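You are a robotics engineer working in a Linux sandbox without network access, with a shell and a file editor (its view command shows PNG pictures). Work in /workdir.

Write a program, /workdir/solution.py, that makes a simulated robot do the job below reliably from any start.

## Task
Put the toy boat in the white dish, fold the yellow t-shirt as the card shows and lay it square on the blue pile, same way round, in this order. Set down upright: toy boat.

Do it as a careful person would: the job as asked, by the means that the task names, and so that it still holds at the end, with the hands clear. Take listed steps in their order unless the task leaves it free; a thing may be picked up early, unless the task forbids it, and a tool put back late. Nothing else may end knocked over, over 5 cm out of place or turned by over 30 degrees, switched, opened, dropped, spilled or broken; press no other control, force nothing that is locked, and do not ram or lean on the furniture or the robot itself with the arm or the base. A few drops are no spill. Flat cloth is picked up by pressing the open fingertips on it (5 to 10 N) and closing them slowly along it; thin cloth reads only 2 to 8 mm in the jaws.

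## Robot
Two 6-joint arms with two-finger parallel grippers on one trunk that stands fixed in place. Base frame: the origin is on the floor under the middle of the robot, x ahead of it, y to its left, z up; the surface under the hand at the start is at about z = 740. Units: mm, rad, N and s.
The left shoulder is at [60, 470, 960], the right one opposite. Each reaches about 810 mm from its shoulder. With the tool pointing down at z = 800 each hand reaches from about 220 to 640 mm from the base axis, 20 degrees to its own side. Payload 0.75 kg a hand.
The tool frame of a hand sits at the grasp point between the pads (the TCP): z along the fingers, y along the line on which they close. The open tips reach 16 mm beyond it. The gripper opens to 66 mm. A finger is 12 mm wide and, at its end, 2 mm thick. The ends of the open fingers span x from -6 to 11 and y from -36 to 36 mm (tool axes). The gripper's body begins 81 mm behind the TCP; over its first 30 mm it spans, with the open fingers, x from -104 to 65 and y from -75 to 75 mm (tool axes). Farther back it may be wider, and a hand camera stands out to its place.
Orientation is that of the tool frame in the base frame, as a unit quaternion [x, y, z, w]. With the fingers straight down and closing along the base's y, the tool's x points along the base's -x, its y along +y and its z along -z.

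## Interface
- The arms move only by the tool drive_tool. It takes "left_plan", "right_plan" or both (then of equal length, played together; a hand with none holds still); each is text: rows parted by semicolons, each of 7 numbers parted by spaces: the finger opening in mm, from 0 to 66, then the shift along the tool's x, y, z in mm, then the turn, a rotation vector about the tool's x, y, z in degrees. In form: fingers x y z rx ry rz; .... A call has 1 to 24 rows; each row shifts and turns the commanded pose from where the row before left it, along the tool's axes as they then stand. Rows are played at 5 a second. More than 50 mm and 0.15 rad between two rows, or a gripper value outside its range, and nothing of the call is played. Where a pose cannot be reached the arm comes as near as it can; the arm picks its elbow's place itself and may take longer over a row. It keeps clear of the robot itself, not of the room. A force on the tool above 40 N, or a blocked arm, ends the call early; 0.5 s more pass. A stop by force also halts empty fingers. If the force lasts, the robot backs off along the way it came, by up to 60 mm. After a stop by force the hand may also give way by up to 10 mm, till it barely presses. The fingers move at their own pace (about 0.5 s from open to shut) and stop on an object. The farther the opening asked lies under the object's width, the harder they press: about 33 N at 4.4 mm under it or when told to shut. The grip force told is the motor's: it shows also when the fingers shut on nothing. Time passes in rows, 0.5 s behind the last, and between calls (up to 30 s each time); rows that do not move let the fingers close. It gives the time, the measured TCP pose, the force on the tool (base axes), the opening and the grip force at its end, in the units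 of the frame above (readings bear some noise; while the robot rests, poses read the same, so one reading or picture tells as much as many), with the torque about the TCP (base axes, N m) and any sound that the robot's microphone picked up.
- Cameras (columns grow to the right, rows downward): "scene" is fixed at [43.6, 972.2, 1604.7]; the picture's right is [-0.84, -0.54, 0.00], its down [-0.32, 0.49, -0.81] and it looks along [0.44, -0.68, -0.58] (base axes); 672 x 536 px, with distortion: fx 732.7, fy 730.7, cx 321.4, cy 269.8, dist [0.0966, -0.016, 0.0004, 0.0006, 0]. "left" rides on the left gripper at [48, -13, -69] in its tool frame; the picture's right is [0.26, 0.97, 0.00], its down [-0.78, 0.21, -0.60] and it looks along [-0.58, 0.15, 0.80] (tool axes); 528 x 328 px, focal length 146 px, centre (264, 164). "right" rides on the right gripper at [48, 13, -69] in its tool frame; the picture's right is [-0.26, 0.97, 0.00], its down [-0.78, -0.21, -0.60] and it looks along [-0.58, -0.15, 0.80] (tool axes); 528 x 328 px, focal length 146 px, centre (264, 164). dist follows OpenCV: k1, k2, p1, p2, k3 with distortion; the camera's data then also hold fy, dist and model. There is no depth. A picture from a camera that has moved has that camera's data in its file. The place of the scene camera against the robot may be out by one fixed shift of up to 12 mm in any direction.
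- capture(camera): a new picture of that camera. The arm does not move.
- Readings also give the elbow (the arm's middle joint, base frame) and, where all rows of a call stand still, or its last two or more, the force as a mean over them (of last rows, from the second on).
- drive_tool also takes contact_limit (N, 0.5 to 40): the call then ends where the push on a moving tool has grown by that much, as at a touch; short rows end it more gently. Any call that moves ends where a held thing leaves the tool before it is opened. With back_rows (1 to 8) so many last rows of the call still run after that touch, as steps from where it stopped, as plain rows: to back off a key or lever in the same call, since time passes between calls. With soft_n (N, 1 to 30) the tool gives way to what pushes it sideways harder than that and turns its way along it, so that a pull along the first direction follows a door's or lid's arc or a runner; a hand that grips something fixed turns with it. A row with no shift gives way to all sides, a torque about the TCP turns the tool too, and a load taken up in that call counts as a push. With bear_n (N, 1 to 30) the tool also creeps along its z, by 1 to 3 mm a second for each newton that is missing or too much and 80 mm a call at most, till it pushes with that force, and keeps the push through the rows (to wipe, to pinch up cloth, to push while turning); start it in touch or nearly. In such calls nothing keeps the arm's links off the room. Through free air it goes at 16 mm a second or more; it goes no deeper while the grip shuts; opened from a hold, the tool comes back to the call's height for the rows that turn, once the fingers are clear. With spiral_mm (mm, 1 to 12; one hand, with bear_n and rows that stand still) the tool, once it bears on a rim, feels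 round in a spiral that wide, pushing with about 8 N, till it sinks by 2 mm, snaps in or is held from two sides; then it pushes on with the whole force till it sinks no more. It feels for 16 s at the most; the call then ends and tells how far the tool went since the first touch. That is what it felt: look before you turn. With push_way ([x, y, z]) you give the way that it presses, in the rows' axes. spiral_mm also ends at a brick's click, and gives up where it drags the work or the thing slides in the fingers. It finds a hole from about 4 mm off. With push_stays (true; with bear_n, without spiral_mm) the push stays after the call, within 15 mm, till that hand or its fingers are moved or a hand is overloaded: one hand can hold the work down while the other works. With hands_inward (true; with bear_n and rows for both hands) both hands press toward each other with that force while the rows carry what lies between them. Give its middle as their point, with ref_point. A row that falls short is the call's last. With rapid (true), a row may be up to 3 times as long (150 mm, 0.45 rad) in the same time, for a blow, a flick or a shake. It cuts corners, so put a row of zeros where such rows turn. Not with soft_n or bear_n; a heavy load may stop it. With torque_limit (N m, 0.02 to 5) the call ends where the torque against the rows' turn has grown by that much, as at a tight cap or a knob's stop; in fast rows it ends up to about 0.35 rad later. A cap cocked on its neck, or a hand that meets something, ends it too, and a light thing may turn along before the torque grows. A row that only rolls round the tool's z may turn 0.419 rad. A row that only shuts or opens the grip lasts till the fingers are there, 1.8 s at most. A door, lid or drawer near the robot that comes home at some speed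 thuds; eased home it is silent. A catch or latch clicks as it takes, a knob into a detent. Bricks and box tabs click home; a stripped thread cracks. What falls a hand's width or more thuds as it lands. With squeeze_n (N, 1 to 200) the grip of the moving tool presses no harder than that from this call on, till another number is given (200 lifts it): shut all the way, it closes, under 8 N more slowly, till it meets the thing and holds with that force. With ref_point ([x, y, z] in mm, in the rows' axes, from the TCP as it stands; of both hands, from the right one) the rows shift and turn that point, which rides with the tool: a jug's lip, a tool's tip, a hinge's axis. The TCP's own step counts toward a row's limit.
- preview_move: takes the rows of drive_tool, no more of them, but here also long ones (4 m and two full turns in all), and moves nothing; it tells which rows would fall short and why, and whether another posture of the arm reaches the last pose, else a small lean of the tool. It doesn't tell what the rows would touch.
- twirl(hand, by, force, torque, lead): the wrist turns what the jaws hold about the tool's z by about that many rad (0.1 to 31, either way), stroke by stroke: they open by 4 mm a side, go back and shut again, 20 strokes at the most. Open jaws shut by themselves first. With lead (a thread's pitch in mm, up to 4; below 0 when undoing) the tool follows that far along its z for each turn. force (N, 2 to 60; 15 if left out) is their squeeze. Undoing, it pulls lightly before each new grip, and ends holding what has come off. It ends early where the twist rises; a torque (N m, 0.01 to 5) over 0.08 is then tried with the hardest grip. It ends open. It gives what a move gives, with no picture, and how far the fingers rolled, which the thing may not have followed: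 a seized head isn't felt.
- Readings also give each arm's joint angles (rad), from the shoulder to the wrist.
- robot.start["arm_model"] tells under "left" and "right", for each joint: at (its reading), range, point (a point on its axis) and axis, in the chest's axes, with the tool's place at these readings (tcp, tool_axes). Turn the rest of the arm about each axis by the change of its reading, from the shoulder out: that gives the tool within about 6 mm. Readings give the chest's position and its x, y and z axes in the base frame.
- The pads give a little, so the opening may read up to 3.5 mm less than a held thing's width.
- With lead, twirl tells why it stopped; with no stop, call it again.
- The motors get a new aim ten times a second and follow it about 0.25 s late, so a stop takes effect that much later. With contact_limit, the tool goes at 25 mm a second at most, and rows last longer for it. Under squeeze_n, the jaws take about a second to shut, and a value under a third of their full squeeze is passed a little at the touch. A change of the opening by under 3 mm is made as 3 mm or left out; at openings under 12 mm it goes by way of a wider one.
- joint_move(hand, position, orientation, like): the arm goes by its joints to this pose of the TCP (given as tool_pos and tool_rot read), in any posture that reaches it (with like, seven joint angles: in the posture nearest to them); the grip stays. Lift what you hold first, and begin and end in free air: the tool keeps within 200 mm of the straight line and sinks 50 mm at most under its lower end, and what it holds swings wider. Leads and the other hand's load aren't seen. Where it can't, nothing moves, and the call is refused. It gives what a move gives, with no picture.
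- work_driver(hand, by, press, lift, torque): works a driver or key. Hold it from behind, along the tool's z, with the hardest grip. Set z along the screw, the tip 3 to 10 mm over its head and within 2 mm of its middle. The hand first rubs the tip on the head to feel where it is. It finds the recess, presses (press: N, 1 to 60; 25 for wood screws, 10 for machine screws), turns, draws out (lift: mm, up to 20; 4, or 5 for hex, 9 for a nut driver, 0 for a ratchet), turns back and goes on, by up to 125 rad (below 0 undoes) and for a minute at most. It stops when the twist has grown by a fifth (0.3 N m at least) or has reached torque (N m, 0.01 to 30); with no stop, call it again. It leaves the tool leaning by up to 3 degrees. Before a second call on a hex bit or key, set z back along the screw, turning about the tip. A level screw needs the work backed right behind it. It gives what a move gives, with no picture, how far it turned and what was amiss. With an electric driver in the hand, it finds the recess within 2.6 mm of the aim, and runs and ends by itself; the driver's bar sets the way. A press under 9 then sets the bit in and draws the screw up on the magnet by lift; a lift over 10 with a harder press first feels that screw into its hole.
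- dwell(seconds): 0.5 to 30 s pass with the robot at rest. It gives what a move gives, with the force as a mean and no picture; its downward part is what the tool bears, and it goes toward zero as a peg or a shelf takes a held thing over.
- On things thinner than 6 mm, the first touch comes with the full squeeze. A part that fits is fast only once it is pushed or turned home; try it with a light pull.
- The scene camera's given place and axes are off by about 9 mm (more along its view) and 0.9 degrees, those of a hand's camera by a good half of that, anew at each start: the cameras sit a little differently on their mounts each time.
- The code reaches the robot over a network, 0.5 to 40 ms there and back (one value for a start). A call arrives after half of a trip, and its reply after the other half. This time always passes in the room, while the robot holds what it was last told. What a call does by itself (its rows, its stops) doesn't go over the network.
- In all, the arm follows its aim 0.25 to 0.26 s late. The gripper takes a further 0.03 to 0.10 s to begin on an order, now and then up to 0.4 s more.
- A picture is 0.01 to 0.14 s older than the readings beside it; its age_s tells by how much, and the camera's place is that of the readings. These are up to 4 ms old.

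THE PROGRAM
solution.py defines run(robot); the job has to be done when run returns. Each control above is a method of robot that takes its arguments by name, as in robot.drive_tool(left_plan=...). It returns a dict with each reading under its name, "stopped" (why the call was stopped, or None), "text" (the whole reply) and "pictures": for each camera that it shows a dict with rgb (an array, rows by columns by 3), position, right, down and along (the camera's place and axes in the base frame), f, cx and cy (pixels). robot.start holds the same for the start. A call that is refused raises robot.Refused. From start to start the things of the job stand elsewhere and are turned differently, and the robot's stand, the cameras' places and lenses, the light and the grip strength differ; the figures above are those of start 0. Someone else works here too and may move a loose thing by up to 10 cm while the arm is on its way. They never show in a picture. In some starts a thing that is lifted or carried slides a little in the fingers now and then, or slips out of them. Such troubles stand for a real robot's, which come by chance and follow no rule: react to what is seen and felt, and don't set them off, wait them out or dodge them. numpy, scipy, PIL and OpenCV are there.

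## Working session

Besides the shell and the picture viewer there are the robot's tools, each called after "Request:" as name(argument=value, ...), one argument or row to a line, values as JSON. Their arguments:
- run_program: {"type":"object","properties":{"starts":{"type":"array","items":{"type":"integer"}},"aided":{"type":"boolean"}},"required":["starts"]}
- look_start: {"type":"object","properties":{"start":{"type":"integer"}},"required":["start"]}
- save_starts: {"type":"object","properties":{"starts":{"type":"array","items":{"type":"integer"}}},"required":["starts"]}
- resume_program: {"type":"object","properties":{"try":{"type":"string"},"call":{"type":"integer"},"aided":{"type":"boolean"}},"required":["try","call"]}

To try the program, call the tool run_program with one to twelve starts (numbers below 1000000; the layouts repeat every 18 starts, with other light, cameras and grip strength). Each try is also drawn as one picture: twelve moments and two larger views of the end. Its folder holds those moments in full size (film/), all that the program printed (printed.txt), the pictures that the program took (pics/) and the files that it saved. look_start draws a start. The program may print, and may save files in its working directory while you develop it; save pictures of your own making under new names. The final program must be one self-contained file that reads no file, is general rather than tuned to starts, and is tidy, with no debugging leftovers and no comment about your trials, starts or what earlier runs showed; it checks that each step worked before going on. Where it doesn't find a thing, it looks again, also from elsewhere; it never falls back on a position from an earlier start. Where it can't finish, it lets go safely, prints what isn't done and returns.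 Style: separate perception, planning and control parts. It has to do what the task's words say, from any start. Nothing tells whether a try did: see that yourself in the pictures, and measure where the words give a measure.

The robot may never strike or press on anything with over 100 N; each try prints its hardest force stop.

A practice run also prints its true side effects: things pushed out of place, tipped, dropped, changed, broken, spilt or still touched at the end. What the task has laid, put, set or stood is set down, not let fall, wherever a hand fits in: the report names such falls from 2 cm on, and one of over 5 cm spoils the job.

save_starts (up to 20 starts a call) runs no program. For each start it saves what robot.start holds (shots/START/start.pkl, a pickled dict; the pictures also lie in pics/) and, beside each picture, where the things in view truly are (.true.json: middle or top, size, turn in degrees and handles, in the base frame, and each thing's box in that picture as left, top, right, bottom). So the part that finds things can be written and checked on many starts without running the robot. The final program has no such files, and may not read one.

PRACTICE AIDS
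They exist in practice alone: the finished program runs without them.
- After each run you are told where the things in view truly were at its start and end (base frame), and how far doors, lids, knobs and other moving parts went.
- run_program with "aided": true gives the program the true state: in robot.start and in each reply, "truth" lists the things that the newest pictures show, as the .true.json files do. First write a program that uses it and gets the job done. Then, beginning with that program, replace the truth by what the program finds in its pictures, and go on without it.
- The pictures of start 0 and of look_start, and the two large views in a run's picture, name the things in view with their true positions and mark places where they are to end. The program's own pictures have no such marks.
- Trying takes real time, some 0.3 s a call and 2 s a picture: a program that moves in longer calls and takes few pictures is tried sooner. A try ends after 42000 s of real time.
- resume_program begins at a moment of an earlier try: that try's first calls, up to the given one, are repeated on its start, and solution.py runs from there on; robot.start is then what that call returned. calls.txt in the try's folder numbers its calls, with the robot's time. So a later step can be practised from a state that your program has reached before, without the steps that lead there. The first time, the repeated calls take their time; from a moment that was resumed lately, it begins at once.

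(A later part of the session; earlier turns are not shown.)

View /tmp/sc0.png

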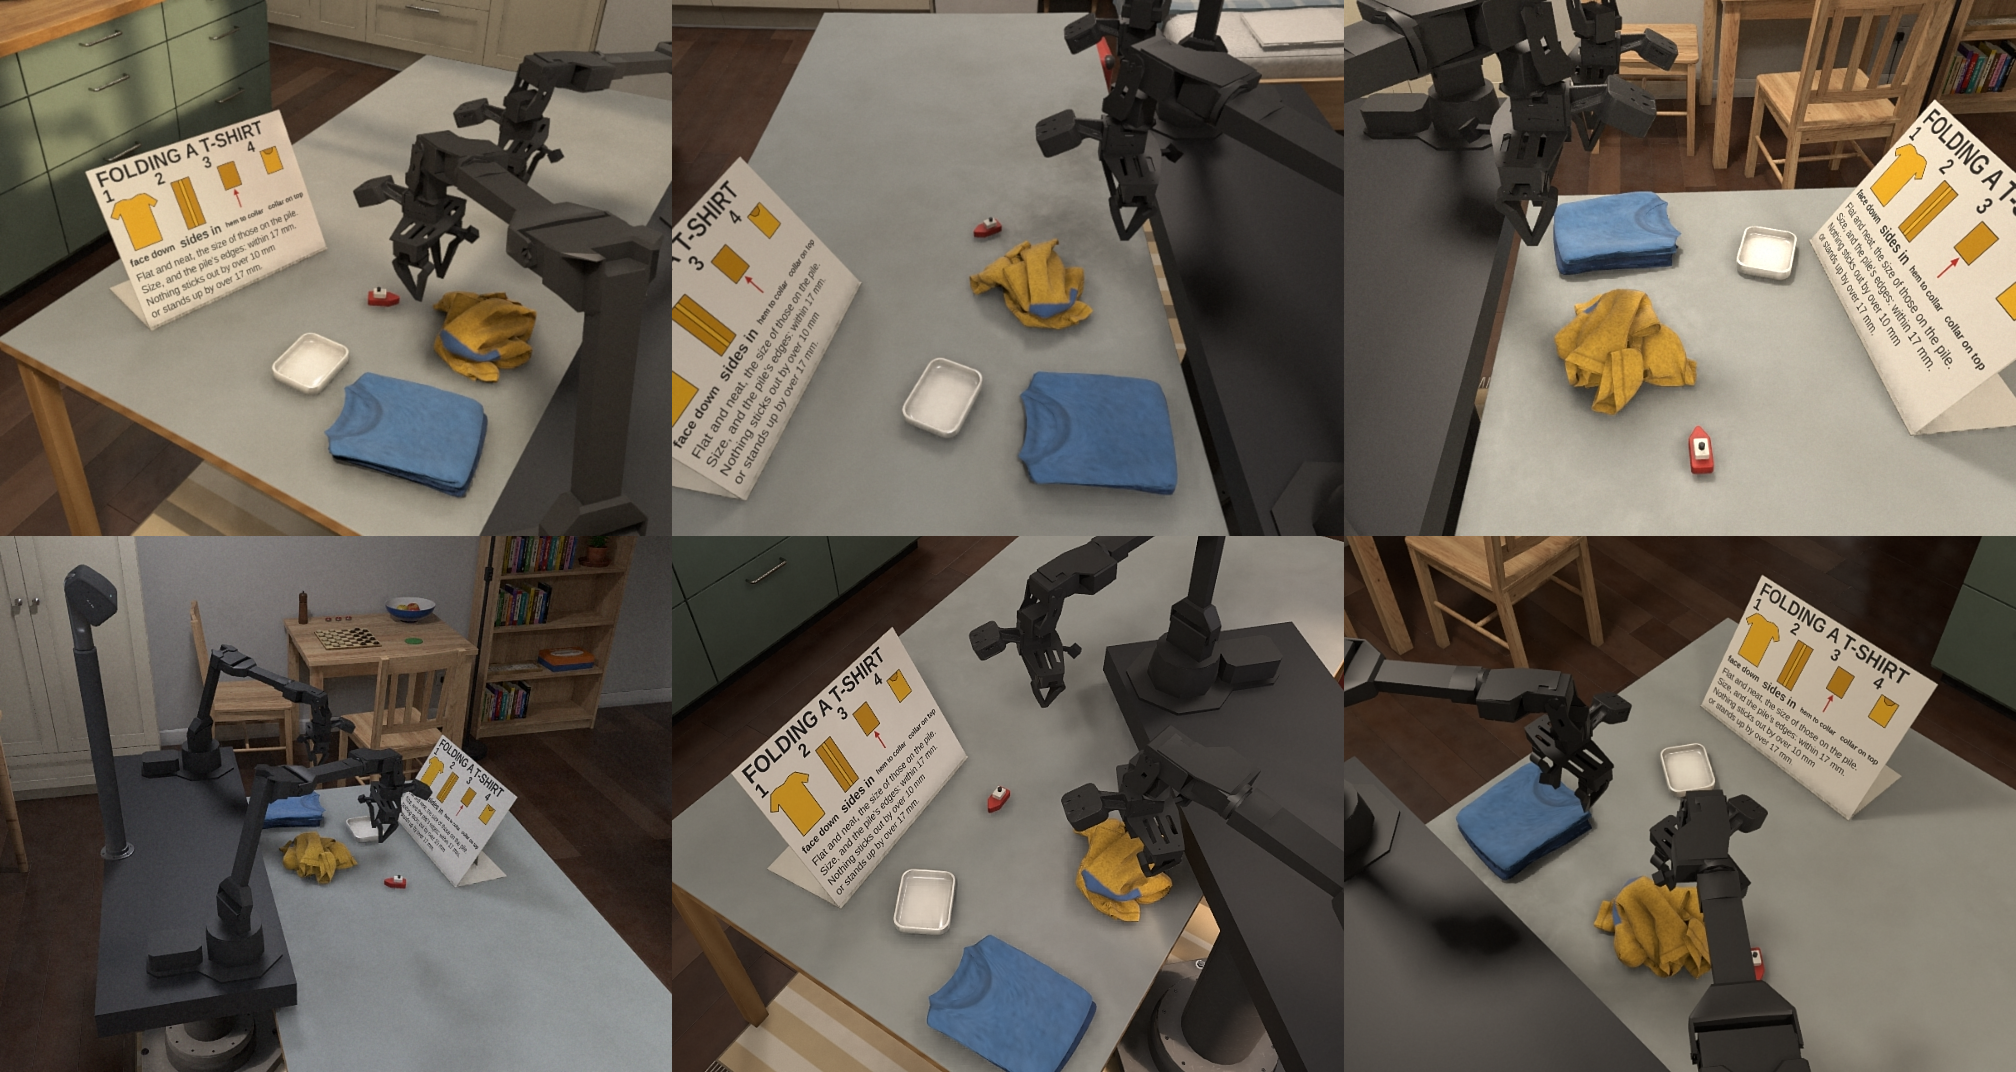

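View /tmp/sc1.png

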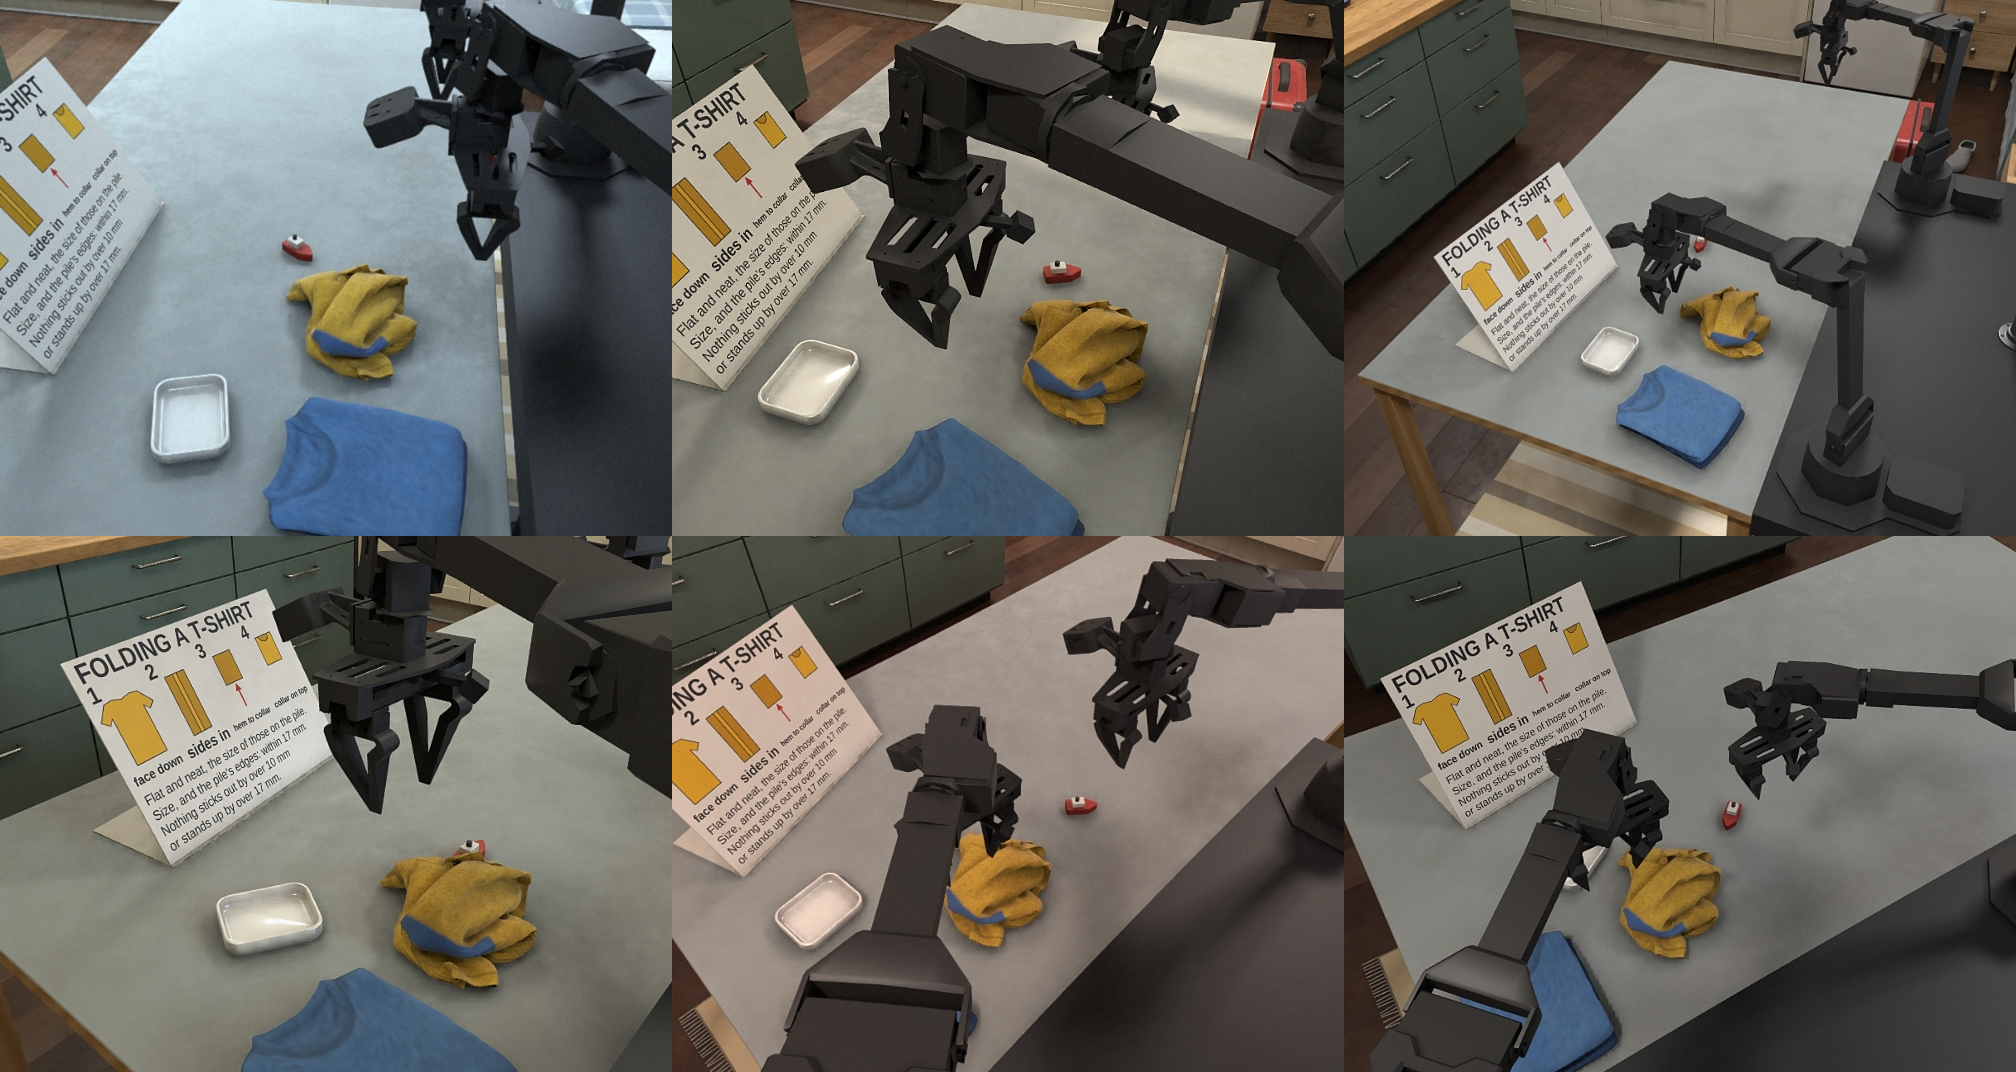

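View /tmp/sc2.png

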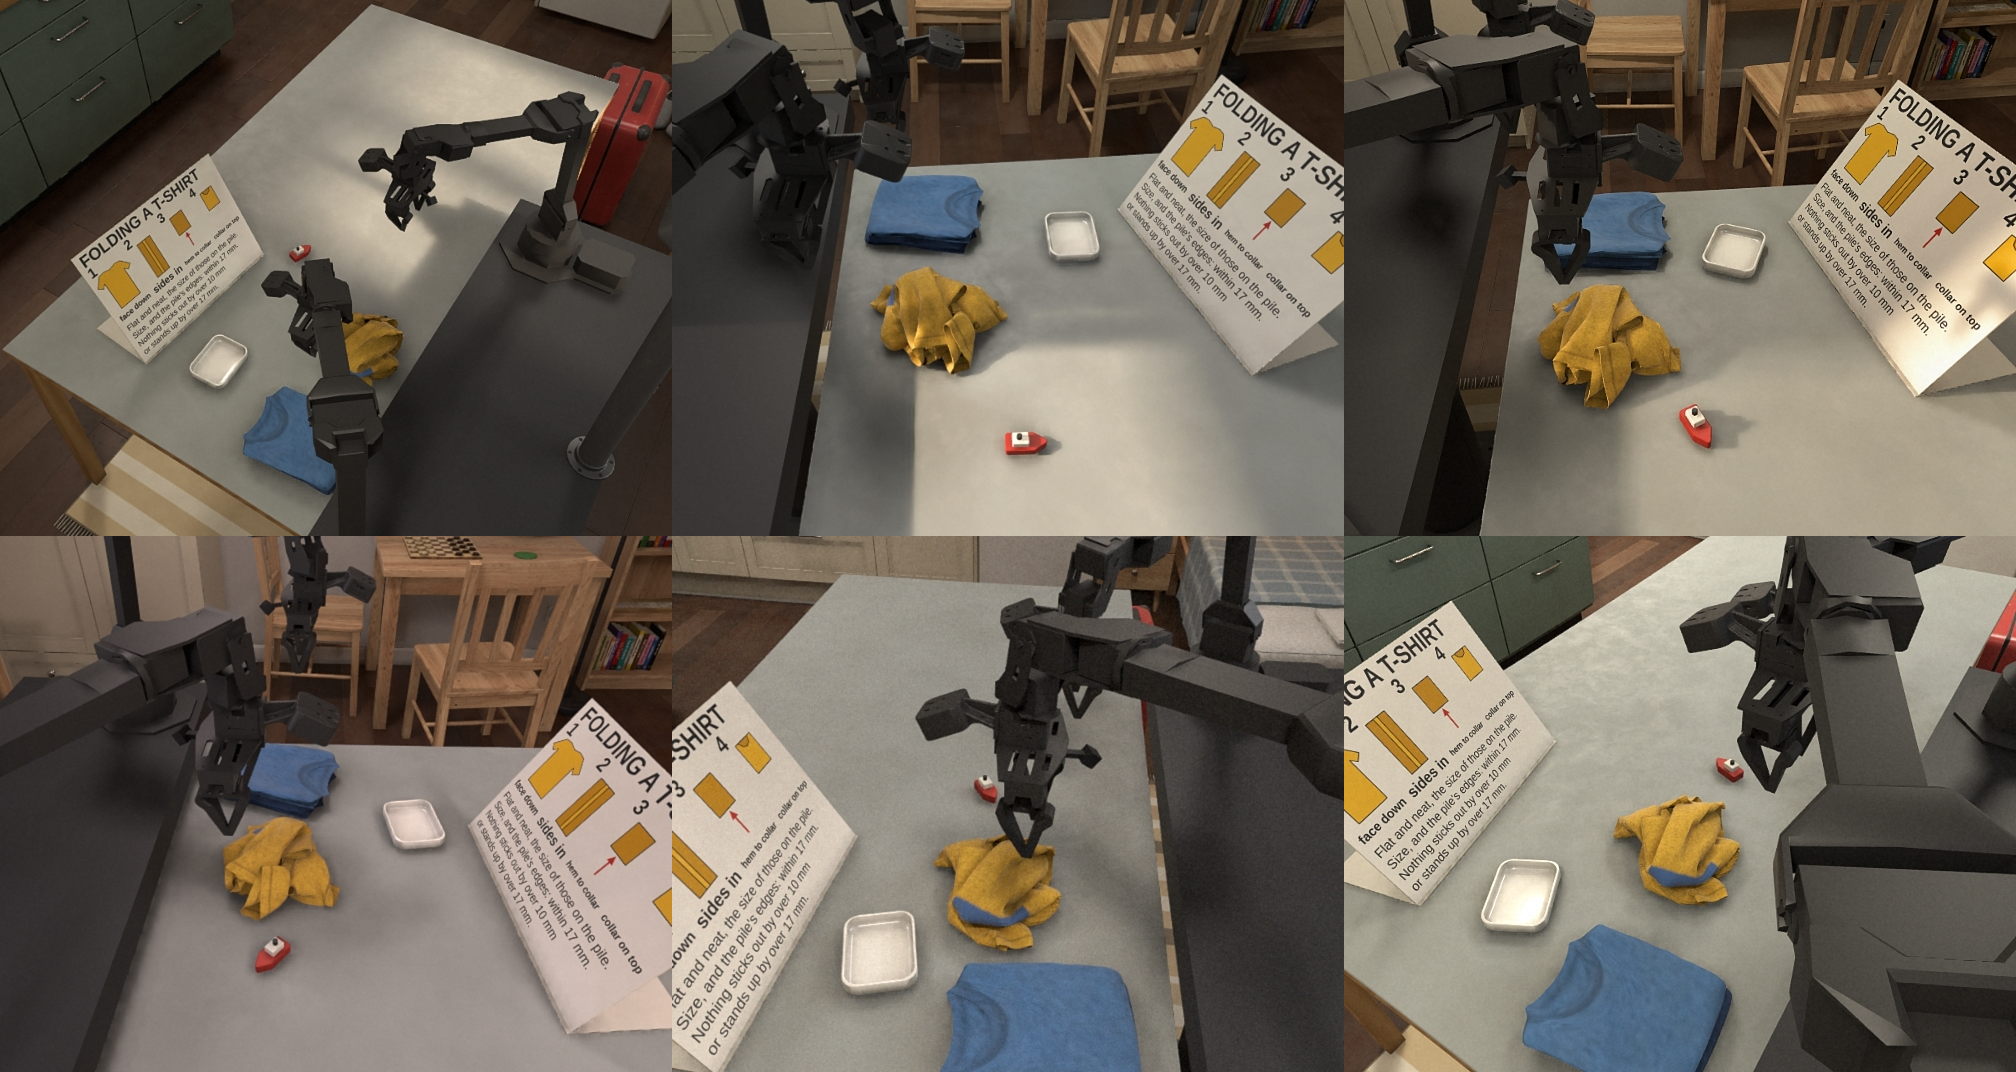

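```bash
cd /workdir; python3 -c "
import json,pickle,mujoco
print(mujoco.__version__)
for i in range(18):
    T={}
    for c in ['scene','left','right']:
        for t in json.load(open(f'shots/{i}/pics/000_{c}.true.json'))['things']:
            t.pop('box',None)
            T[json.dumps(t)]=t
    s=pickle.load(open(f'shots/{i}/start.pkl','rb'))
    print('==',i,s['left_tool_pos'],s['right_tool_pos'],s['pictures']['scene']['position'],s['pictures']['scene']['f'],s['chest position'])
    for t in T.values():
        if 'top' in t: continue
        print('  ',t['name'],*[f'{k}={v}' for k,v in t.items() if k not in('name','tilt','corners')])
" | sed 's/\.0//g'
```

```text
3.10
== 0 [367.1, 199.5, 998.5] [345.3, -67.3, 1023.6] [  43.6  972.2 1604.7] 732.7 [-0.1, -0.1, 959.8]
   toy boat centre=[544, -12, 757] size=[60, 28, 35] yaw=-153 foot_top_z=[740, 775]
   yellow t-shirt centre=[347, -12, 768] top_z=813 own_corners=[[291, 22, 742], [296, -70, 742], [319, -104, 741], [326, 79, 741]] lies_open=0.21 neck=[439, -57, 742]
   folded blue t-shirt centre=[356, 272, 771] size=[189, 229, 21] yaw=-77 foot_top_z=[761, 782]
   folded blue t-shirt centre=[358, 270, 750] size=[189, 229, 21] yaw=-80 foot_top_z=[738, 762]
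   white dish centre=[562, 216, 751] size=[120, 95, 22] yaw=-91 foot_top_z=[740, 762]
== 1 [324.6, 141.7, 1060.1] [273, -94.3, 1073.9] [ 491.7  702.2 1536.5] 564.8 [-0, -0.1, 959.9]
   toy boat centre=[510, -177, 757] size=[60, 28, 35] yaw=29 foot_top_z=[740, 775]
   yellow t-shirt centre=[418, -13, 768] top_z=813 own_corners=[[352, -5, 742], [395, -87, 742], [429, -109, 741], [361, 61, 741]] lies_open=0.2 neck=[519, -17, 742]
   folded blue t-shirt centre=[344, 288, 771] size=[189, 229, 21] yaw=-94 foot_top_z=[761, 782]
   folded blue t-shirt centre=[342, 276, 750] size=[189, 229, 21] yaw=-96 foot_top_z=[738, 762]
   white dish centre=[571, 226, 751] size=[120, 95, 22] yaw=-113 foot_top_z=[740, 762]
== 2 [340.6, 94.8, 1015] [301.1, -185.5, 1073.2] [ 404.7 -678.5 1412.2] 592.6 [-0, -0, 960.1]
   toy boat centre=[470, -258, 757] size=[60, 28, 35] yaw=90 foot_top_z=[740, 775]
   yellow t-shirt centre=[367, -85, 768] top_z=813 own_corners=[[309, -55, 742], [319, -146, 742], [343, -179, 741], [341, 5, 741]] lies_open=0.2 neck=[461, -126, 742]
   folded blue t-shirt centre=[360, 198, 771] size=[189, 229, 21] yaw=-80 foot_top_z=[761, 782]
   folded blue t-shirt centre=[362, 196, 750] size=[189, 229, 21] yaw=-82 foot_top_z=[738, 762]
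   white dish centre=[627, 130, 751] size=[120, 95, 22] yaw=-109 foot_top_z=[740, 762]
== 3 [382.8, 163.9, 969.1] [449.5, -280, 995.3] [  -29.  -1760.2  1969.2] 732.7 [0.1, 0, 959.9]
   toy boat centre=[537, -186, 757] size=[60, 28, 35] yaw=161 foot_top_z=[740, 775]
   yellow t-shirt centre=[341, -30, 768] top_z=813 own_corners=[[278, -13, 742], [308, -100, 742], [338, -127, 741], [296, 52, 741]] lies_open=0.2 neck=[441, -49, 742]
   folded blue t-shirt centre=[320, 261, 771] size=[189, 229, 21] yaw=-92 foot_top_z=[761, 782]
   folded blue t-shirt centre=[318, 251, 750] size=[189, 229, 21] yaw=-94 foot_top_z=[738, 762]
   white dish centre=[529, 100, 751] size=[120, 95, 22] yaw=-86 foot_top_z=[740, 762]
   folding card centre=[754, -13, 872] size=[420, 166, 265] yaw=-83 foot_top_z=[740, 1005]
== 4 [348.4, 56.5, 1019.8] [402.1, -312.4, 1008.3] [ 648.5  588.6 1827.2] 732.7 [0, -0.1, 960]
   toy boat centre=[478, -294, 757] size=[60, 28, 35] yaw=48 foot_top_z=[740, 775]
   yellow t-shirt centre=[288, -103, 768] top_z=813 own_corners=[[265, -41, 742], [211, -115, 742], [207, -156, 741], [329, -19, 741]] lies_open=0.21 neck=[329, -196, 742]
   folded blue t-shirt centre=[547, 131, 771] size=[189, 229, 21] yaw=-133 foot_top_z=[761, 782]
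   folded blue t-shirt centre=[540, 125, 750] size=[189, 229, 21] yaw=-136 foot_top_z=[738, 762]
   folding card centre=[712, -322, 872] size=[420, 166, 265] yaw=-131 foot_top_z=[740, 1005]
   white dish centre=[644, -90, 751] size=[120, 95, 22] yaw=-106 foot_top_z=[740, 762]
== 5 [331.3, 123.3, 1022] [329.9, -125.4, 1007.5] [ -70.1 -478.5 1903. ] 732.7 [0, -0.1, 959.9]
   toy boat centre=[421, -201, 757] size=[60, 28, 35] yaw=-129 foot_top_z=[740, 775]
   yellow t-shirt centre=[362, -39, 768] top_z=813 own_corners=[[301, -14, 742], [320, -104, 742], [347, -134, 741], [327, 48, 741]] lies_open=0.2 neck=[459, -70, 742]
   folded blue t-shirt centre=[342, 315, 771] size=[189, 229, 21] yaw=-92 foot_top_z=[761, 782]
   folded blue t-shirt centre=[341, 305, 750] size=[189, 229, 21] yaw=-94 foot_top_z=[738, 762]
   white dish centre=[651, 177, 751] size=[120, 95, 22] yaw=-124 foot_top_z=[740, 762]
== 6 [270.6, 104, 1061.8] [314.9, -160.2, 1093.6] [ 339.9  642.3 1462.3] 659.3 [0.2, 0, 960]
   toy boat centre=[507, -210, 757] size=[60, 28, 35] yaw=146 foot_top_z=[740, 775]
   yellow t-shirt centre=[397, -60, 768] top_z=813 own_corners=[[341, -26, 742], [346, -118, 742], [369, -152, 741], [376, 31, 741]] lies_open=0.2 neck=[489, -105, 742]
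   folded blue t-shirt centre=[350, 206, 771] size=[189, 229, 21] yaw=-94 foot_top_z=[761, 782]
   folded blue t-shirt centre=[348, 194, 750] size=[189, 229, 21] yaw=-96 foot_top_z=[738, 762]
== 7 [391, 358.7, 1077.3] [349.7, -32.3, 1008.2] [ 205.   715.6 1459.2] 659.2 [-0, 0, 959.9]
   toy boat centre=[415, -81, 757] size=[60, 28, 35] yaw=-151 foot_top_z=[740, 775]
   yellow t-shirt centre=[339, 81, 768] top_z=813 own_corners=[[286, 119, 742], [284, 27, 742], [303, -9, 741], [325, 173, 741]] lies_open=0.21 neck=[426, 29, 742]
   folded blue t-shirt centre=[396, 371, 771] size=[189, 229, 21] yaw=-107 foot_top_z=[761, 782]
   folded blue t-shirt centre=[391, 363, 750] size=[189, 229, 21] yaw=-110 foot_top_z=[738, 762]
   white dish centre=[664, 261, 751] size=[120, 95, 22] yaw=-88 foot_top_z=[740, 762]
== 8 [441.4, 339.5, 1013.2] [370.9, -656.6, 1032.7] [  48.7 1283.8 1936.2] 732.7 [0.1, -0.1, 959.8]
   toy boat centre=[555, -153, 757] size=[60, 28, 35] yaw=97 foot_top_z=[740, 775]
   yellow t-shirt centre=[389, 104, 768] top_z=813 own_corners=[[323, 110, 742], [368, 30, 742], [402, 9, 741], [330, 177, 741]] lies_open=0.2 neck=[490, 102, 742]
   folded blue t-shirt centre=[395, 403, 771] size=[189, 229, 21] yaw=-99 foot_top_z=[761, 782]
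   folded blue t-shirt centre=[392, 389, 750] size=[189, 229, 21] yaw=-102 foot_top_z=[738, 762]
   white dish centre=[600, 291, 751] size=[120, 95, 22] yaw=-94 foot_top_z=[740, 762]
== 9 [367.6, 258.9, 1056.2] [338, -99.9, 1033.9] [  51.3  686.  1357.5] 732.7 [0.1, -0.1, 960]
   toy boat centre=[483, -72, 757] size=[60, 28, 35] yaw=-88 foot_top_z=[740, 775]
   yellow t-shirt centre=[426, 55, 768] top_z=813 own_corners=[[362, 68, 742], [397, -17, 742], [429, -41, 741], [375, 134, 741]] lies_open=0.2 neck=[527, 43, 742]
   folded blue t-shirt centre=[354, 308, 771] size=[189, 229, 21] yaw=-90 foot_top_z=[761, 782]
   folded blue t-shirt centre=[353, 298, 750] size=[189, 229, 21] yaw=-93 foot_top_z=[738, 762]
   white dish centre=[596, 211, 751] size=[120, 95, 22] yaw=-121 foot_top_z=[740, 762]
== 10 [326.4, 134.6, 1013.4] [271.3, -98.5, 1082.5] [  26.5  387.  1567.7] 558.9 [-0.1, 0, 959.9]
   toy boat centre=[411, -225, 757] size=[60, 28, 35] yaw=-130 foot_top_z=[740, 775]
   yellow t-shirt centre=[402, 19, 768] top_z=813 own_corners=[[340, 39, 742], [366, -49, 742], [395, -77, 741], [361, 103, 741]] lies_open=0.2 neck=[501, -4, 742]
   folded blue t-shirt centre=[360, 293, 771] size=[189, 229, 21] yaw=-85 foot_top_z=[761, 782]
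   folded blue t-shirt centre=[362, 287, 750] size=[189, 229, 21] yaw=-88 foot_top_z=[738, 762]
   white dish centre=[568, 261, 751] size=[120, 95, 22] yaw=-85 foot_top_z=[740, 762]
== 11 [309.7, 172.6, 1076.1] [389.4, -147.8, 969] [-160.1  378.4 1826.9] 732.7 [-0, 0.1, 959.8]
   toy boat centre=[503, -167, 757] size=[60, 28, 35] yaw=130 foot_top_z=[740, 775]
   yellow t-shirt centre=[413, 27, 768] top_z=813 own_corners=[[348, 20, 742], [407, -50, 742], [445, -64, 741], [342, 87, 741]] lies_open=0.2 neck=[513, 45, 742]
   folded blue t-shirt centre=[347, 306, 771] size=[189, 229, 21] yaw=-90 foot_top_z=[761, 782]
   folded blue t-shirt centre=[346, 297, 750] size=[189, 229, 21] yaw=-93 foot_top_z=[738, 762]
   white dish centre=[570, 132, 751] size=[120, 95, 22] yaw=-58 foot_top_z=[740, 762]
== 12 [325.1, 138, 1005] [304.7, -179.5, 1076] [ -90.7  825.9 2188.7] 732.7 [-0.1, 0.1, 960]
   toy boat centre=[600, -210, 757] size=[60, 28, 35] yaw=-110 foot_top_z=[740, 775]
   yellow t-shirt centre=[318, -35, 768] top_z=813 own_corners=[[260, -4, 742], [270, -96, 742], [294, -129, 741], [292, 55, 741]] lies_open=0.21 neck=[411, -76, 742]
   folded blue t-shirt centre=[313, 236, 771] size=[189, 229, 21] yaw=-85 foot_top_z=[761, 782]
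   folded blue t-shirt centre=[315, 230, 750] size=[189, 229, 21] yaw=-87 foot_top_z=[738, 762]
   white dish centre=[579, 171, 751] size=[120, 95, 22] yaw=-88 foot_top_z=[740, 762]
== 13 [324, 142.4, 1050] [260.6, -126.8, 1094.7] [ 424.  -569.3 1529.9] 557.2 [-0.1, 0.1, 960]
   toy boat centre=[490, -223, 757] size=[60, 28, 35] yaw=-3 foot_top_z=[740, 775]
   yellow t-shirt centre=[359, 9, 768] top_z=813 own_corners=[[294, 4, 742], [351, -68, 742], [389, -83, 741], [289, 71, 741]] lies_open=0.2 neck=[460, 25, 742]
   folded blue t-shirt centre=[347, 278, 771] size=[189, 229, 21] yaw=-97 foot_top_z=[761, 782]
   folded blue t-shirt centre=[345, 264, 750] size=[189, 229, 21] yaw=-100 foot_top_z=[738, 762]
   white dish centre=[626, 190, 751] size=[120, 95, 22] yaw=-91 foot_top_z=[740, 762]
== 14 [284, 52.9, 1058.4] [355.6, -219.7, 1034.3] [ 414.8 -685.5 1421.9] 581.8 [-0, -0, 960]
   toy boat centre=[501, -267, 757] size=[60, 28, 35] yaw=-68 foot_top_z=[740, 775]
   yellow t-shirt centre=[378, -110, 768] top_z=813 own_corners=[[317, -84, 742], [335, -175, 742], [362, -205, 741], [344, -23, 741]] lies_open=0.2 neck=[474, -142, 742]
   folded blue t-shirt centre=[392, 160, 771] size=[189, 229, 21] yaw=-91 foot_top_z=[761, 782]
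   folded blue t-shirt centre=[391, 150, 750] size=[189, 229, 21] yaw=-93 foot_top_z=[738, 762]
== 15 [398.2, 286.9, 1049.2] [336.5, -105, 1041] [ 432.5 -606.6 1443.9] 564.7 [-0, -0.1, 960]
   toy boat centre=[367, -94, 757] size=[60, 28, 35] yaw=-129 foot_top_z=[740, 775]
   yellow t-shirt centre=[364, 86, 768] top_z=813 own_corners=[[310, 124, 742], [308, 32, 742], [328, -4, 741], [350, 178, 741]] lies_open=0.2 neck=[451, 34, 742]
   folded blue t-shirt centre=[357, 343, 771] size=[189, 229, 21] yaw=-103 foot_top_z=[761, 782]
   folded blue t-shirt centre=[353, 333, 750] size=[189, 229, 21] yaw=-106 foot_top_z=[738, 762]
   white dish centre=[612, 208, 751] size=[120, 95, 22] yaw=-81 foot_top_z=[740, 762]
== 16 [368.5, 197.6, 1010.4] [326.5, -131.7, 989.8] [ 359.   708.9 1427.7] 646.5 [-0.1, 0.1, 960]
   toy boat centre=[470, -204, 757] size=[60, 28, 35] yaw=123 foot_top_z=[740, 775]
   yellow t-shirt centre=[422, 36, 768] top_z=813 own_corners=[[369, 74, 742], [366, -17, 742], [386, -53, 741], [409, 129, 741]] lies_open=0.21 neck=[509, -17, 742]
   folded blue t-shirt centre=[345, 276, 771] size=[189, 229, 21] yaw=-83 foot_top_z=[761, 782]
   folded blue t-shirt centre=[347, 271, 750] size=[189, 229, 21] yaw=-86 foot_top_z=[738, 762]
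   white dish centre=[562, 176, 751] size=[120, 95, 22] yaw=-74 foot_top_z=[740, 762]
   folding card centre=[761, 145, 872] size=[420, 166, 265] yaw=-94 foot_top_z=[740, 1005]
== 17 [264.1, 120.6, 1081.9] [331.7, -119.1, 998.2] [ 117.9  545.5 1458.9] 564.1 [-0, -0, 960.1]
   toy boat centre=[469, -184, 757] size=[60, 28, 35] yaw=-18 foot_top_z=[740, 775]
   yellow t-shirt centre=[440, 32, 768] top_z=813 own_corners=[[375, 28, 742], [430, -45, 742], [468, -61, 741], [372, 95, 741]] lies_open=0.21 neck=[541, 45, 742]
   folded blue t-shirt centre=[352, 302, 771] size=[189, 229, 21] yaw=-82 foot_top_z=[761, 782]
   folded blue t-shirt centre=[354, 299, 750] size=[189, 229, 21] yaw=-85 foot_top_z=[738, 762]
```

```bash
cd /workdir; cat > solution.py <<'EOF'
import os, sys, time, numpy as np
def show(r):
    print({k:v for k,v in r.items() if k not in ('pictures','text','arm_model')}, list(r.get('pictures',{}).keys()))
def run(robot):
    print(os.getcwd(), sys.argv, os.path.exists('/workdir/shots'))
    print([m for m in dir(robot) if not m.startswith('_')])
    def T(name, **kw):
        t=time.time(); r=getattr(robot,name)(**kw); print('##',name,kw,round(time.time()-t,2)); show(r); return r
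    r=T('drive_tool', left_plan='66 0 0 0 0 0 0')
    print(r['text'])
    r=T('drive_tool', left_plan='66 0 0 0 0 0 0')
    r=T('drive_tool', left_plan='66 0 0 30 0 0 0')
    r=T('drive_tool', left_plan='66 0 0 0 0 0 0')
    r=T('drive_tool', left_plan='66 0 0 -30 0 0 0')
    r=T('drive_tool', left_plan='66 0 0 0 0 0 0')
    r=T('dwell', seconds=2)
    r=T('capture', camera='scene')
    r=T('capture', camera='left')
    r=T('preview_move', left_plan='66 -300 0 0 0 0 0')
    print(r['text'])
    r=T('drive_tool', right_plan=';'.join(['66 10 0 10 0 0 0']*10))
    r=T('capture', camera='right')
EOF
```

```text
(no output)
```

Request:
run_program(
  starts=[0],
  aided=true,
)

```text
start 0: the program ran to its end; ended at 10 s after 12 calls; force stops 0; side effects: none; picture: runs/002_start0/film.png
truly, at the start (base frame, mm): toy boat middle [544.0, -12.0, 757.0], turned -153.0 degrees; white dish top [562.0, 216.0, 745.0], turned -91.0 degrees; yellow t-shirt middle [347.0, -12.0, 768.0], its own corners (two of the hem, then the upper outer ends) [[291.0, 22.0, 742.0], [296.0, -70.0, 742.0], [319.0, -104.0, 741.0], [326.0, 79.0, 741.0]], the middle of its top edge [439.0, -57.0, 742.0], 21% lying open; folded blue t-shirt middle [356.0, 272.0, 771.0], turned -77.0 degrees; folded blue t-shirt middle [358.0, 270.0, 750.0], turned -80.0 degrees; white dish middle [562.0, 216.0, 751.0], turned -91.0 degrees
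truly, at the end (base frame, mm): toy boat middle [544.0, -12.0, 757.0], turned -153.0 degrees; white dish top [562.0, 216.0, 745.0], turned -91.0 degrees; yellow t-shirt middle [347.0, -12.0, 768.0], its own corners (two of the hem, then the upper outer ends) [[291.0, 22.0, 742.0], [296.0, -70.0, 742.0], [319.0, -104.0, 741.0], [326.0, 79.0, 741.0]], the middle of its top edge [439.0, -57.0, 742.0], 21% lying open; folded blue t-shirt middle [356.0, 272.0, 771.0], turned -77.0 degrees; folded blue t-shirt middle [358.0, 270.0, 750.0], turned -80.0 degrees; white dish middle [562.0, 216.0, 751.0], turned -91.0 degrees
 'right_wrist_torque': [-0.04, 0.05, 0.1], 'right_opening': 65.9, 'right_grasp_force': 0.1, 'right_joint angles': [1.131, 0.375, 0.0, 1.532, 0.0, 1.265, 1.126], 'right_elbow': [130.0, -320.2, 1217.0], "right joints allow a turn about the tool's z of": [1.92, -4.189], 'chest position': [-0.1, -0.1, 959.8], 'chest axes': [[1.0, 0.0, 0.0], [0.0, 1.0, 0.0], [0.0, 0.0, 1.0]], 'truth': [{'name': 'toy boat', 'centre': [544.0, -12.0, 757.0], 'size': [60.0, 28.0, 35.0], 'yaw': -153.0, 'tilt': 0, 'foot_top_z': [740.0, 775.0]}, {'name': 'white dish', 'top': [562.0, 216.0, 745.0], 'size': [108.0, 84.0], 'yaw': -91.0}, {'name': 'yellow t-shirt', 'centre': [347.0, -12.0, 768.0], 'corners': [[448.0, -88.0, 747.0], [377.0, 84.0, 778.0], [279.0, 87.0, 753.0], [304.0, -115.0, 751.0]], 'top_z': 813.0, 'own_corners': [[291.0, 22.0, 742.0], [296.0, -70.0, 742.0], [319.0, -104.0, 741.0], [326.0, 79.0, 741.0]], 'lies_open': 0.21, 'neck': [439.0, -57.0, 742.0]}, {'name': 'folded blue t-shirt', 'centre': [356.0, 272.0, 771.0], 'size': [189.0, 229.0, 21.0], 'yaw': -77.0, 'tilt': 0, 'foot_top_z': [761.0, 782.0]}, {'name': 'folded blue t-shirt', 'centre': [358.0, 270.0, 750.0], 'size':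 [189.0, 229.0, 21.0], 'yaw': -80.0, 'tilt': 0, 'foot_top_z': [738.0, 762.0]}, {'name': 'white dish', 'centre': [562.0, 216.0, 751.0], 'size': [120.0, 95.0, 22.0], 'yaw': -91.0, 'tilt': 0, 'foot_top_z': [740.0, 762.0]}]} []
## capture {'camera': 'right'} 0.54
{'stopped': None, 'taken': '', 'truth': [{'name': 'toy boat', 'centre': [544.0, -12.0, 757.0], 'size': [60.0, 28.0, 35.0], 'yaw': -153.0, 'tilt': 0, 'foot_top_z': [740.0, 775.0]}, {'name': 'white dish', 'top': [562.0, 216.0, 745.0], 'size': [108.0, 84.0], 'yaw': -91.0}, {'name': 'yellow t-shirt', 'centre': [347.0, -12.0, 768.0], 'corners': [[448.0, -88.0, 747.0], [377.0, 84.0, 778.0], [279.0, 87.0, 753.0], [304.0, -115.0, 751.0]], 'top_z': 813.0, 'own_corners': [[291.0, 22.0, 742.0], [296.0, -70.0, 742.0], [319.0, -104.0, 741.0], [326.0, 79.0, 741.0]], 'lies_open': 0.21, 'neck': [439.0, -57.0, 742.0]}, {'name': 'folded blue t-shirt', 'centre': [356.0, 272.0, 771.0], 'size': [189.0, 229.0, 21.0], 'yaw': -77.0, 'tilt': 0, 'foot_top_z': [761.0, 782.0]}, {'name': 'folded blue t-shirt', 'centre': [358.0, 270.0, 750.0], 'size': [189.0, 229.0, 21.0], 'yaw': -80.0, 'tilt': 0, 'foot_top_z': [738.0, 762.0]}, {'name': 'white dish', 'centre': [562.0, 216.0, 751.0], 'size': [120.0, 95.0, 22.0], 'yaw': -91.0, 'tilt': 0, 'foot_top_z': [740.0, 762.0]}]} ['right']
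```

```bash
cd /workdir; ls -R runs | head -60; cat runs/002_start0/calls.txt; sed "s/'truth': .*//" runs/002_start0/printed.txt | cut -c1-900
```

```text
runs:
002_start0

runs/002_start0:
calls.txt
film
film.png
pics
printed.txt
solution.py

runs/002_start0/film:
00_0s.png
01_0s.png
02_7s.png
03_7s.png
04_7s.png
05_7s.png
06_7s.png
07_7s.png
08_7s.png
09_7s.png
10_10s.png
11_10s.png

runs/002_start0/pics:
000_left.json
000_left.png
000_right.json
000_right.png
000_scene.json
000_scene.png
009_scene.json
009_scene.png
010_left.json
010_left.png
013_right.json
013_right.png
1 0.8 s drive_tool
2 1.5 s drive_tool
3 2.3 s drive_tool
4 3.0 s drive_tool
5 3.8 s drive_tool
6 4.5 s drive_tool
7 7.1 s dwell
8 7.1 s capture
9 7.2 s capture
10 7.2 s preview_move
11 9.7 s drive_tool
12 9.8 s capture
['Refused', 'start']
## drive_tool {'left_plan': '66 0 0 0 0 0 0'} 1.71
{'stopped': None, 'time_s': 0.8, 'left_tool_pos': [366.9, 200.1, 998.8], 'left_tool_rot': [0.003, 1.0, 0.009, -0.007], 'left_wrist_force': [-1.0, 2.7, -0.4], 'left_mean force': [-1.15, 1.58, -0.63], 'left_wrist_torque': [-0.13, 0.01, -0.01], 'left_opening': 65.9, 'left_grasp_force': 0.0, 'left_joint angles': [0.723, 0.195, 0.0, 1.524, -0.003, 1.445, 0.717], 'left_elbow': [146.9, 393.0, 1242.9], 'right_tool_pos': [345.5, -67.1, 1023.6], 'right_tool_rot': [-0.003, 1.0, -0.01, -0.007], 'right_wrist_force': [1.0, 2.1, 0.5], 'right_mean force': [0.55, 1.1, 0.72], 'right_wrist_torque': [-0.06, 0.08, -0.02], 'right_opening': 65.9, 'right_grasp_force': 0.0, 'right_joint angles': [0.955, 0.517, 0.0, 0.948, 0.002, 1.7, 0.948], 'right_elbow': [176.0, -307.0, 1191.0], "left joints allow a turn about the tool's z of": [3.665, -2.269], 'chest position': [-0.1, -0.1, 959.8], 'chest axes': [[1.0, 0.0, 0
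time_s: 0.8
left_tool_pos: [366.9, 200.1, 998.8]
left_tool_rot: [0.003, 1.0, 0.009, -0.007]
left_wrist_force: [-1.0, 2.7, -0.4]
left_mean force: [-1.15, 1.58, -0.63]
left_wrist_torque: [-0.13, 0.01, -0.01]
left_opening: 65.9
left_grasp_force: 0.0
left_joint angles: [0.723, 0.195, 0.0, 1.524, -0.003, 1.445, 0.717]
left_elbow: [146.9, 393.0, 1242.9]
right_tool_pos: [345.5, -67.1, 1023.6]
right_tool_rot: [-0.003, 1.0, -0.01, -0.007]
right_wrist_force: [1.0, 2.1, 0.5]
right_mean force: [0.55, 1.1, 0.72]
right_wrist_torque: [-0.06, 0.08, -0.02]
right_opening: 65.9
right_grasp_force: 0.0
right_joint angles: [0.955, 0.517, 0.0, 0.948, 0.002, 1.7, 0.948]
right_elbow: [176.0, -307.0, 1191.0]
left joints allow a turn about the tool's z of: [3.665, -2.269]
chest position: [-0.1, -0.1, 959.8]
chest axes: [[1.0, 0.0, 0.0], [0.0, 1.0, 0.0], [0.0, 0.0, 1.0]]
## drive_tool {'left_plan': '66 0 0 0 0 0 0'} 1.02
{'stopped': None, 'time_s': 1.5, 'left_tool_pos': [366.9, 200.1, 998.8], 'left_tool_rot': [0.003, 1.0, 0.009, -0.007], 'left_wrist_force': [-1.0, 1.5, 0.2], 'left_mean force': [-1.09, 1.37, -0.64], 'left_wrist_torque': [-0.12, -0.01, -0.04], 'left_opening': 65.9, 'left_grasp_force': 0.0, 'left_joint angles': [0.723, 0.195, 0.0, 1.524, -0.003, 1.445, 0.717], 'left_elbow': [146.9, 393.0, 1242.9], 'right_tool_pos': [345.5, -67.1, 1023.6], 'right_tool_rot': [-0.003, 1.0, -0.01, -0.007], 'right_wrist_force': [0.6, 1.3, 1.0], 'right_mean force': [1.4, 1.35, 1.0], 'right_wrist_torque': [-0.07, 0.14, 0.0], 'right_opening': 65.9, 'right_grasp_force': 0.0, 'right_joint angles': [0.955, 0.517, 0.0, 0.948, 0.002, 1.7, 0.948], 'right_elbow': [176.0, -307.0, 1191.0], "left joints allow a turn about the tool's z of": [3.665, -2.269], 'chest position': [-0.1, -0.1, 959.8], 'chest axes': [[1.0, 0.0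, 0.0]
## drive_tool {'left_plan': '66 0 0 30 0 0 0'} 1.57
{'stopped': None, 'time_s': 2.3, 'left_tool_pos': [368.3, 199.3, 973.8], 'left_tool_rot': [0.003, 1.0, 0.006, -0.003], 'left_wrist_force': [0.1, -0.7, 3.3], 'left_wrist_torque': [-0.02, 0.09, 0.04], 'left_opening': 65.9, 'left_grasp_force': 0.1, 'left_joint angles': [0.723, 0.209, 0.0, 1.588, -0.003, 1.356, 0.717], 'left_elbow': [150.1, 389.8, 1240.9], 'right_tool_pos': [345.5, -67.1, 1023.6], 'right_tool_rot': [-0.003, 1.0, -0.01, -0.007], 'right_wrist_force': [1.2, 1.2, 1.7], 'right_wrist_torque': [-0.05, 0.12, 0.01], 'right_opening': 65.9, 'right_grasp_force': 0.1, 'right_joint angles': [0.955, 0.517, 0.0, 0.948, 0.002, 1.7, 0.948], 'right_elbow': [176.0, -307.0, 1191.0], "left joints allow a turn about the tool's z of": [3.665, -2.269], 'chest position': [-0.1, -0.1, 959.8], 'chest axes': [[1.0, 0.0, 0.0], [0.0, 1.0, 0.0], [0.0, 0.0, 1.0]], 
## drive_tool {'left_plan': '66 0 0 0 0 0 0'} 1.6
{'stopped': None, 'time_s': 3.0, 'left_tool_pos': [368.3, 199.3, 973.3], 'left_tool_rot': [0.003, 1.0, 0.005, -0.003], 'left_wrist_force': [1.2, -0.6, 2.9], 'left_mean force': [0.55, -0.61, 3.69], 'left_wrist_torque': [0.05, 0.17, 0.02], 'left_opening': 65.9, 'left_grasp_force': 0.1, 'left_joint angles': [0.723, 0.209, 0.0, 1.59, -0.003, 1.354, 0.717], 'left_elbow': [150.1, 389.8, 1240.9], 'right_tool_pos': [345.5, -67.1, 1023.6], 'right_tool_rot': [-0.003, 1.0, -0.01, -0.007], 'right_wrist_force': [1.1, 1.3, 0.7], 'right_mean force': [0.96, 1.93, 1.22], 'right_wrist_torque': [-0.02, 0.12, 0.0], 'right_opening': 65.9, 'right_grasp_force': 0.1, 'right_joint angles': [0.955, 0.517, 0.0, 0.948, 0.002, 1.7, 0.948], 'right_elbow': [176.0, -307.0, 1191.0], "left joints allow a turn about the tool's z of": [3.665, -2.269], 'chest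 position': [-0.1, -0.1, 959.8], 'chest axes': [[1.0, 0.0, 0.0], [
## drive_tool {'left_plan': '66 0 0 -30 0 0 0'} 1.49
{'stopped': None, 'time_s': 3.8, 'left_tool_pos': [366.6, 200.7, 990.2], 'left_tool_rot': [0.003, 1.0, 0.015, -0.013], 'left_wrist_force': [0.7, 0.6, -4.2], 'left_wrist_torque': [-0.14, 0.02, 0.05], 'left_opening': 65.9, 'left_grasp_force': 0.1, 'left_joint angles': [0.723, 0.209, 0.0, 1.534, -0.003, 1.438, 0.717], 'left_elbow': [150.1, 389.8, 1240.9], 'right_tool_pos': [345.5, -67.1, 1023.6], 'right_tool_rot': [-0.003, 1.0, -0.01, -0.007], 'right_wrist_force': [1.2, 1.9, 1.2], 'right_wrist_torque': [0.0, 0.08, 0.0], 'right_opening': 65.9, 'right_grasp_force': 0.0, 'right_joint angles': [0.955, 0.517, 0.0, 0.948, 0.002, 1.7, 0.948], 'right_elbow': [176.0, -307.0, 1191.0], "left joints allow a turn about the tool's z of": [3.665, -2.269], 'chest position': [-0.1, -0.1, 959.8], 'chest axes': [[1.0, 0.0, 0.0], [0.0, 1.0, 0.0], [0.0, 0.0, 1.0]], 
## drive_tool {'left_plan': '66 0 0 0 0 0 0'} 1.62
{'stopped': None, 'time_s': 4.5, 'left_tool_pos': [366.6, 200.7, 990.5], 'left_tool_rot': [0.003, 1.0, 0.015, -0.013], 'left_wrist_force': [0.4, -0.4, -5.6], 'left_mean force': [-0.15, -0.3, -5.13], 'left_wrist_torque': [-0.03, -0.09, 0.02], 'left_opening': 65.9, 'left_grasp_force': 0.1, 'left_joint angles': [0.723, 0.209, 0.0, 1.532, -0.003, 1.44, 0.717], 'left_elbow': [150.1, 389.8, 1240.9], 'right_tool_pos': [345.5, -67.1, 1023.6], 'right_tool_rot': [-0.003, 1.0, -0.01, -0.007], 'right_wrist_force': [1.0, 2.5, 1.0], 'right_mean force': [1.15, 1.47, 1.15], 'right_wrist_torque': [-0.09, 0.09, -0.01], 'right_opening': 65.9, 'right_grasp_force': 0.1, 'right_joint angles': [0.955, 0.517, 0.0, 0.948, 0.002, 1.7, 0.948], 'right_elbow': [176.0, -307.0, 1191.0], "left joints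 allow a turn about the tool's z of": [3.665, -2.269], 'chest position': [-0.1, -0.1, 959.8], 'chest axes': [[1.0, 0.0, 0
## dwell {'seconds': 2} 4.79
{'stopped': None, 'time_s': 7.1, 'left_tool_pos': [366.6, 200.7, 990.5], 'left_tool_rot': [0.003, 1.0, 0.015, -0.013], 'left_wrist_force': [-0.3, 0.5, -4.4], 'left_mean force': [-0.32, -0.29, -4.62], 'left_wrist_torque': [-0.03, -0.09, 0.02], 'left_opening': 65.9, 'left_grasp_force': 0.0, 'left_joint angles': [0.723, 0.209, 0.0, 1.532, -0.003, 1.44, 0.717], 'left_elbow': [150.1, 389.8, 1240.9], 'right_tool_pos': [345.5, -67.1, 1023.6], 'right_tool_rot': [-0.003, 1.0, -0.01, -0.007], 'right_wrist_force': [1.4, 2.0, 2.2], 'right_mean force': [1.12, 1.7, 0.91], 'right_wrist_torque': [-0.05, 0.09, 0.01], 'right_opening': 65.9, 'right_grasp_force': 0.1, 'right_joint angles': [0.955, 0.517, 0.0, 0.948, 0.002, 1.7, 0.948], 'right_elbow': [176.0, -307.0, 1191.0], 'chest position': [-0.1, -0.1, 959.8], 'chest axes': [[1.0, 0.0, 0.0], [0.0, 1.0, 0.0], [0.0, 0.0, 1.0]], 
## capture {'camera': 'scene'} 1.15
{'stopped': None, 'taken': '', 
## capture {'camera': 'left'} 0.38
{'stopped': None, 'taken': '', 
## preview_move {'left_plan': '66 -300 0 0 0 0 0'} 0.19
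{'stopped': None, 'left hand would fall short': 'row 1 (row 1: the arm is stretched; short by 125.0 mm and 0.0 rad; no clear posture reaches the last pose from here)', 
left hand would fall short: row 1 (row 1: the arm is stretched; short by 125.0 mm and 0.0 rad; no clear posture reaches the last pose from here)
## drive_tool {'right_plan': '66 10 0 10 0 0 0;66 10 0 10 0 0 0;66 10 0 10 0 0 0;66 10 0 10 0 0 0;66 10 0 10 0 0 0;66 10 0 10 0 0 0;66 10 0 10 0 0 0;66 10 0 10 0 0 0;66 10 0 10 0 0 0;66 10 0 10 0 0 0'} 4.86
{'stopped': None, 'time_s': 9.7, 'left_tool_pos': [366.6, 200.7, 990.5], 'left_tool_rot': [0.003, 1.0, 0.015, -0.013], 'left_wrist_force': [0.2, -0.3, -4.7], 'left_wrist_torque': [-0.04, -0.11, 0.02], 'left_opening': 65.9, 'left_grasp_force': 0.0, 'left_joint angles': [0.723, 0.209, 0.0, 1.532, -0.003, 1.44, 0.717], 'left_elbow': [150.1, 389.8, 1240.9], 'right_tool_pos': [247.9, -70.0, 918.7], 'right_tool_rot': [-0.002, 1.0, -0.014, -0.007], 'right_wrist_force': [6.2, 10.5, -0.1], 'right_wrist_torque': [-0.04, 0.05, 0.1], 'right_opening': 65.9, 'right_grasp_force': 0.1, 'right_joint angles': [1.131, 0.375, 0.0, 1.532, 0.0, 1.265, 1.126], 'right_elbow': [130.0, -320.2, 1217.0], "right joints allow a turn about the tool's z of": [1.92, -4.189], 'chest position': [-0.1, -0.1, 959.8], 'chest axes': [[1.0, 0.0, 0.0], [0.0, 1.0, 0.0], [0.0, 0.0, 1.0]], 
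## capture {'camera': 'right'} 0.54
{'stopped': None, 'taken': '', 
```

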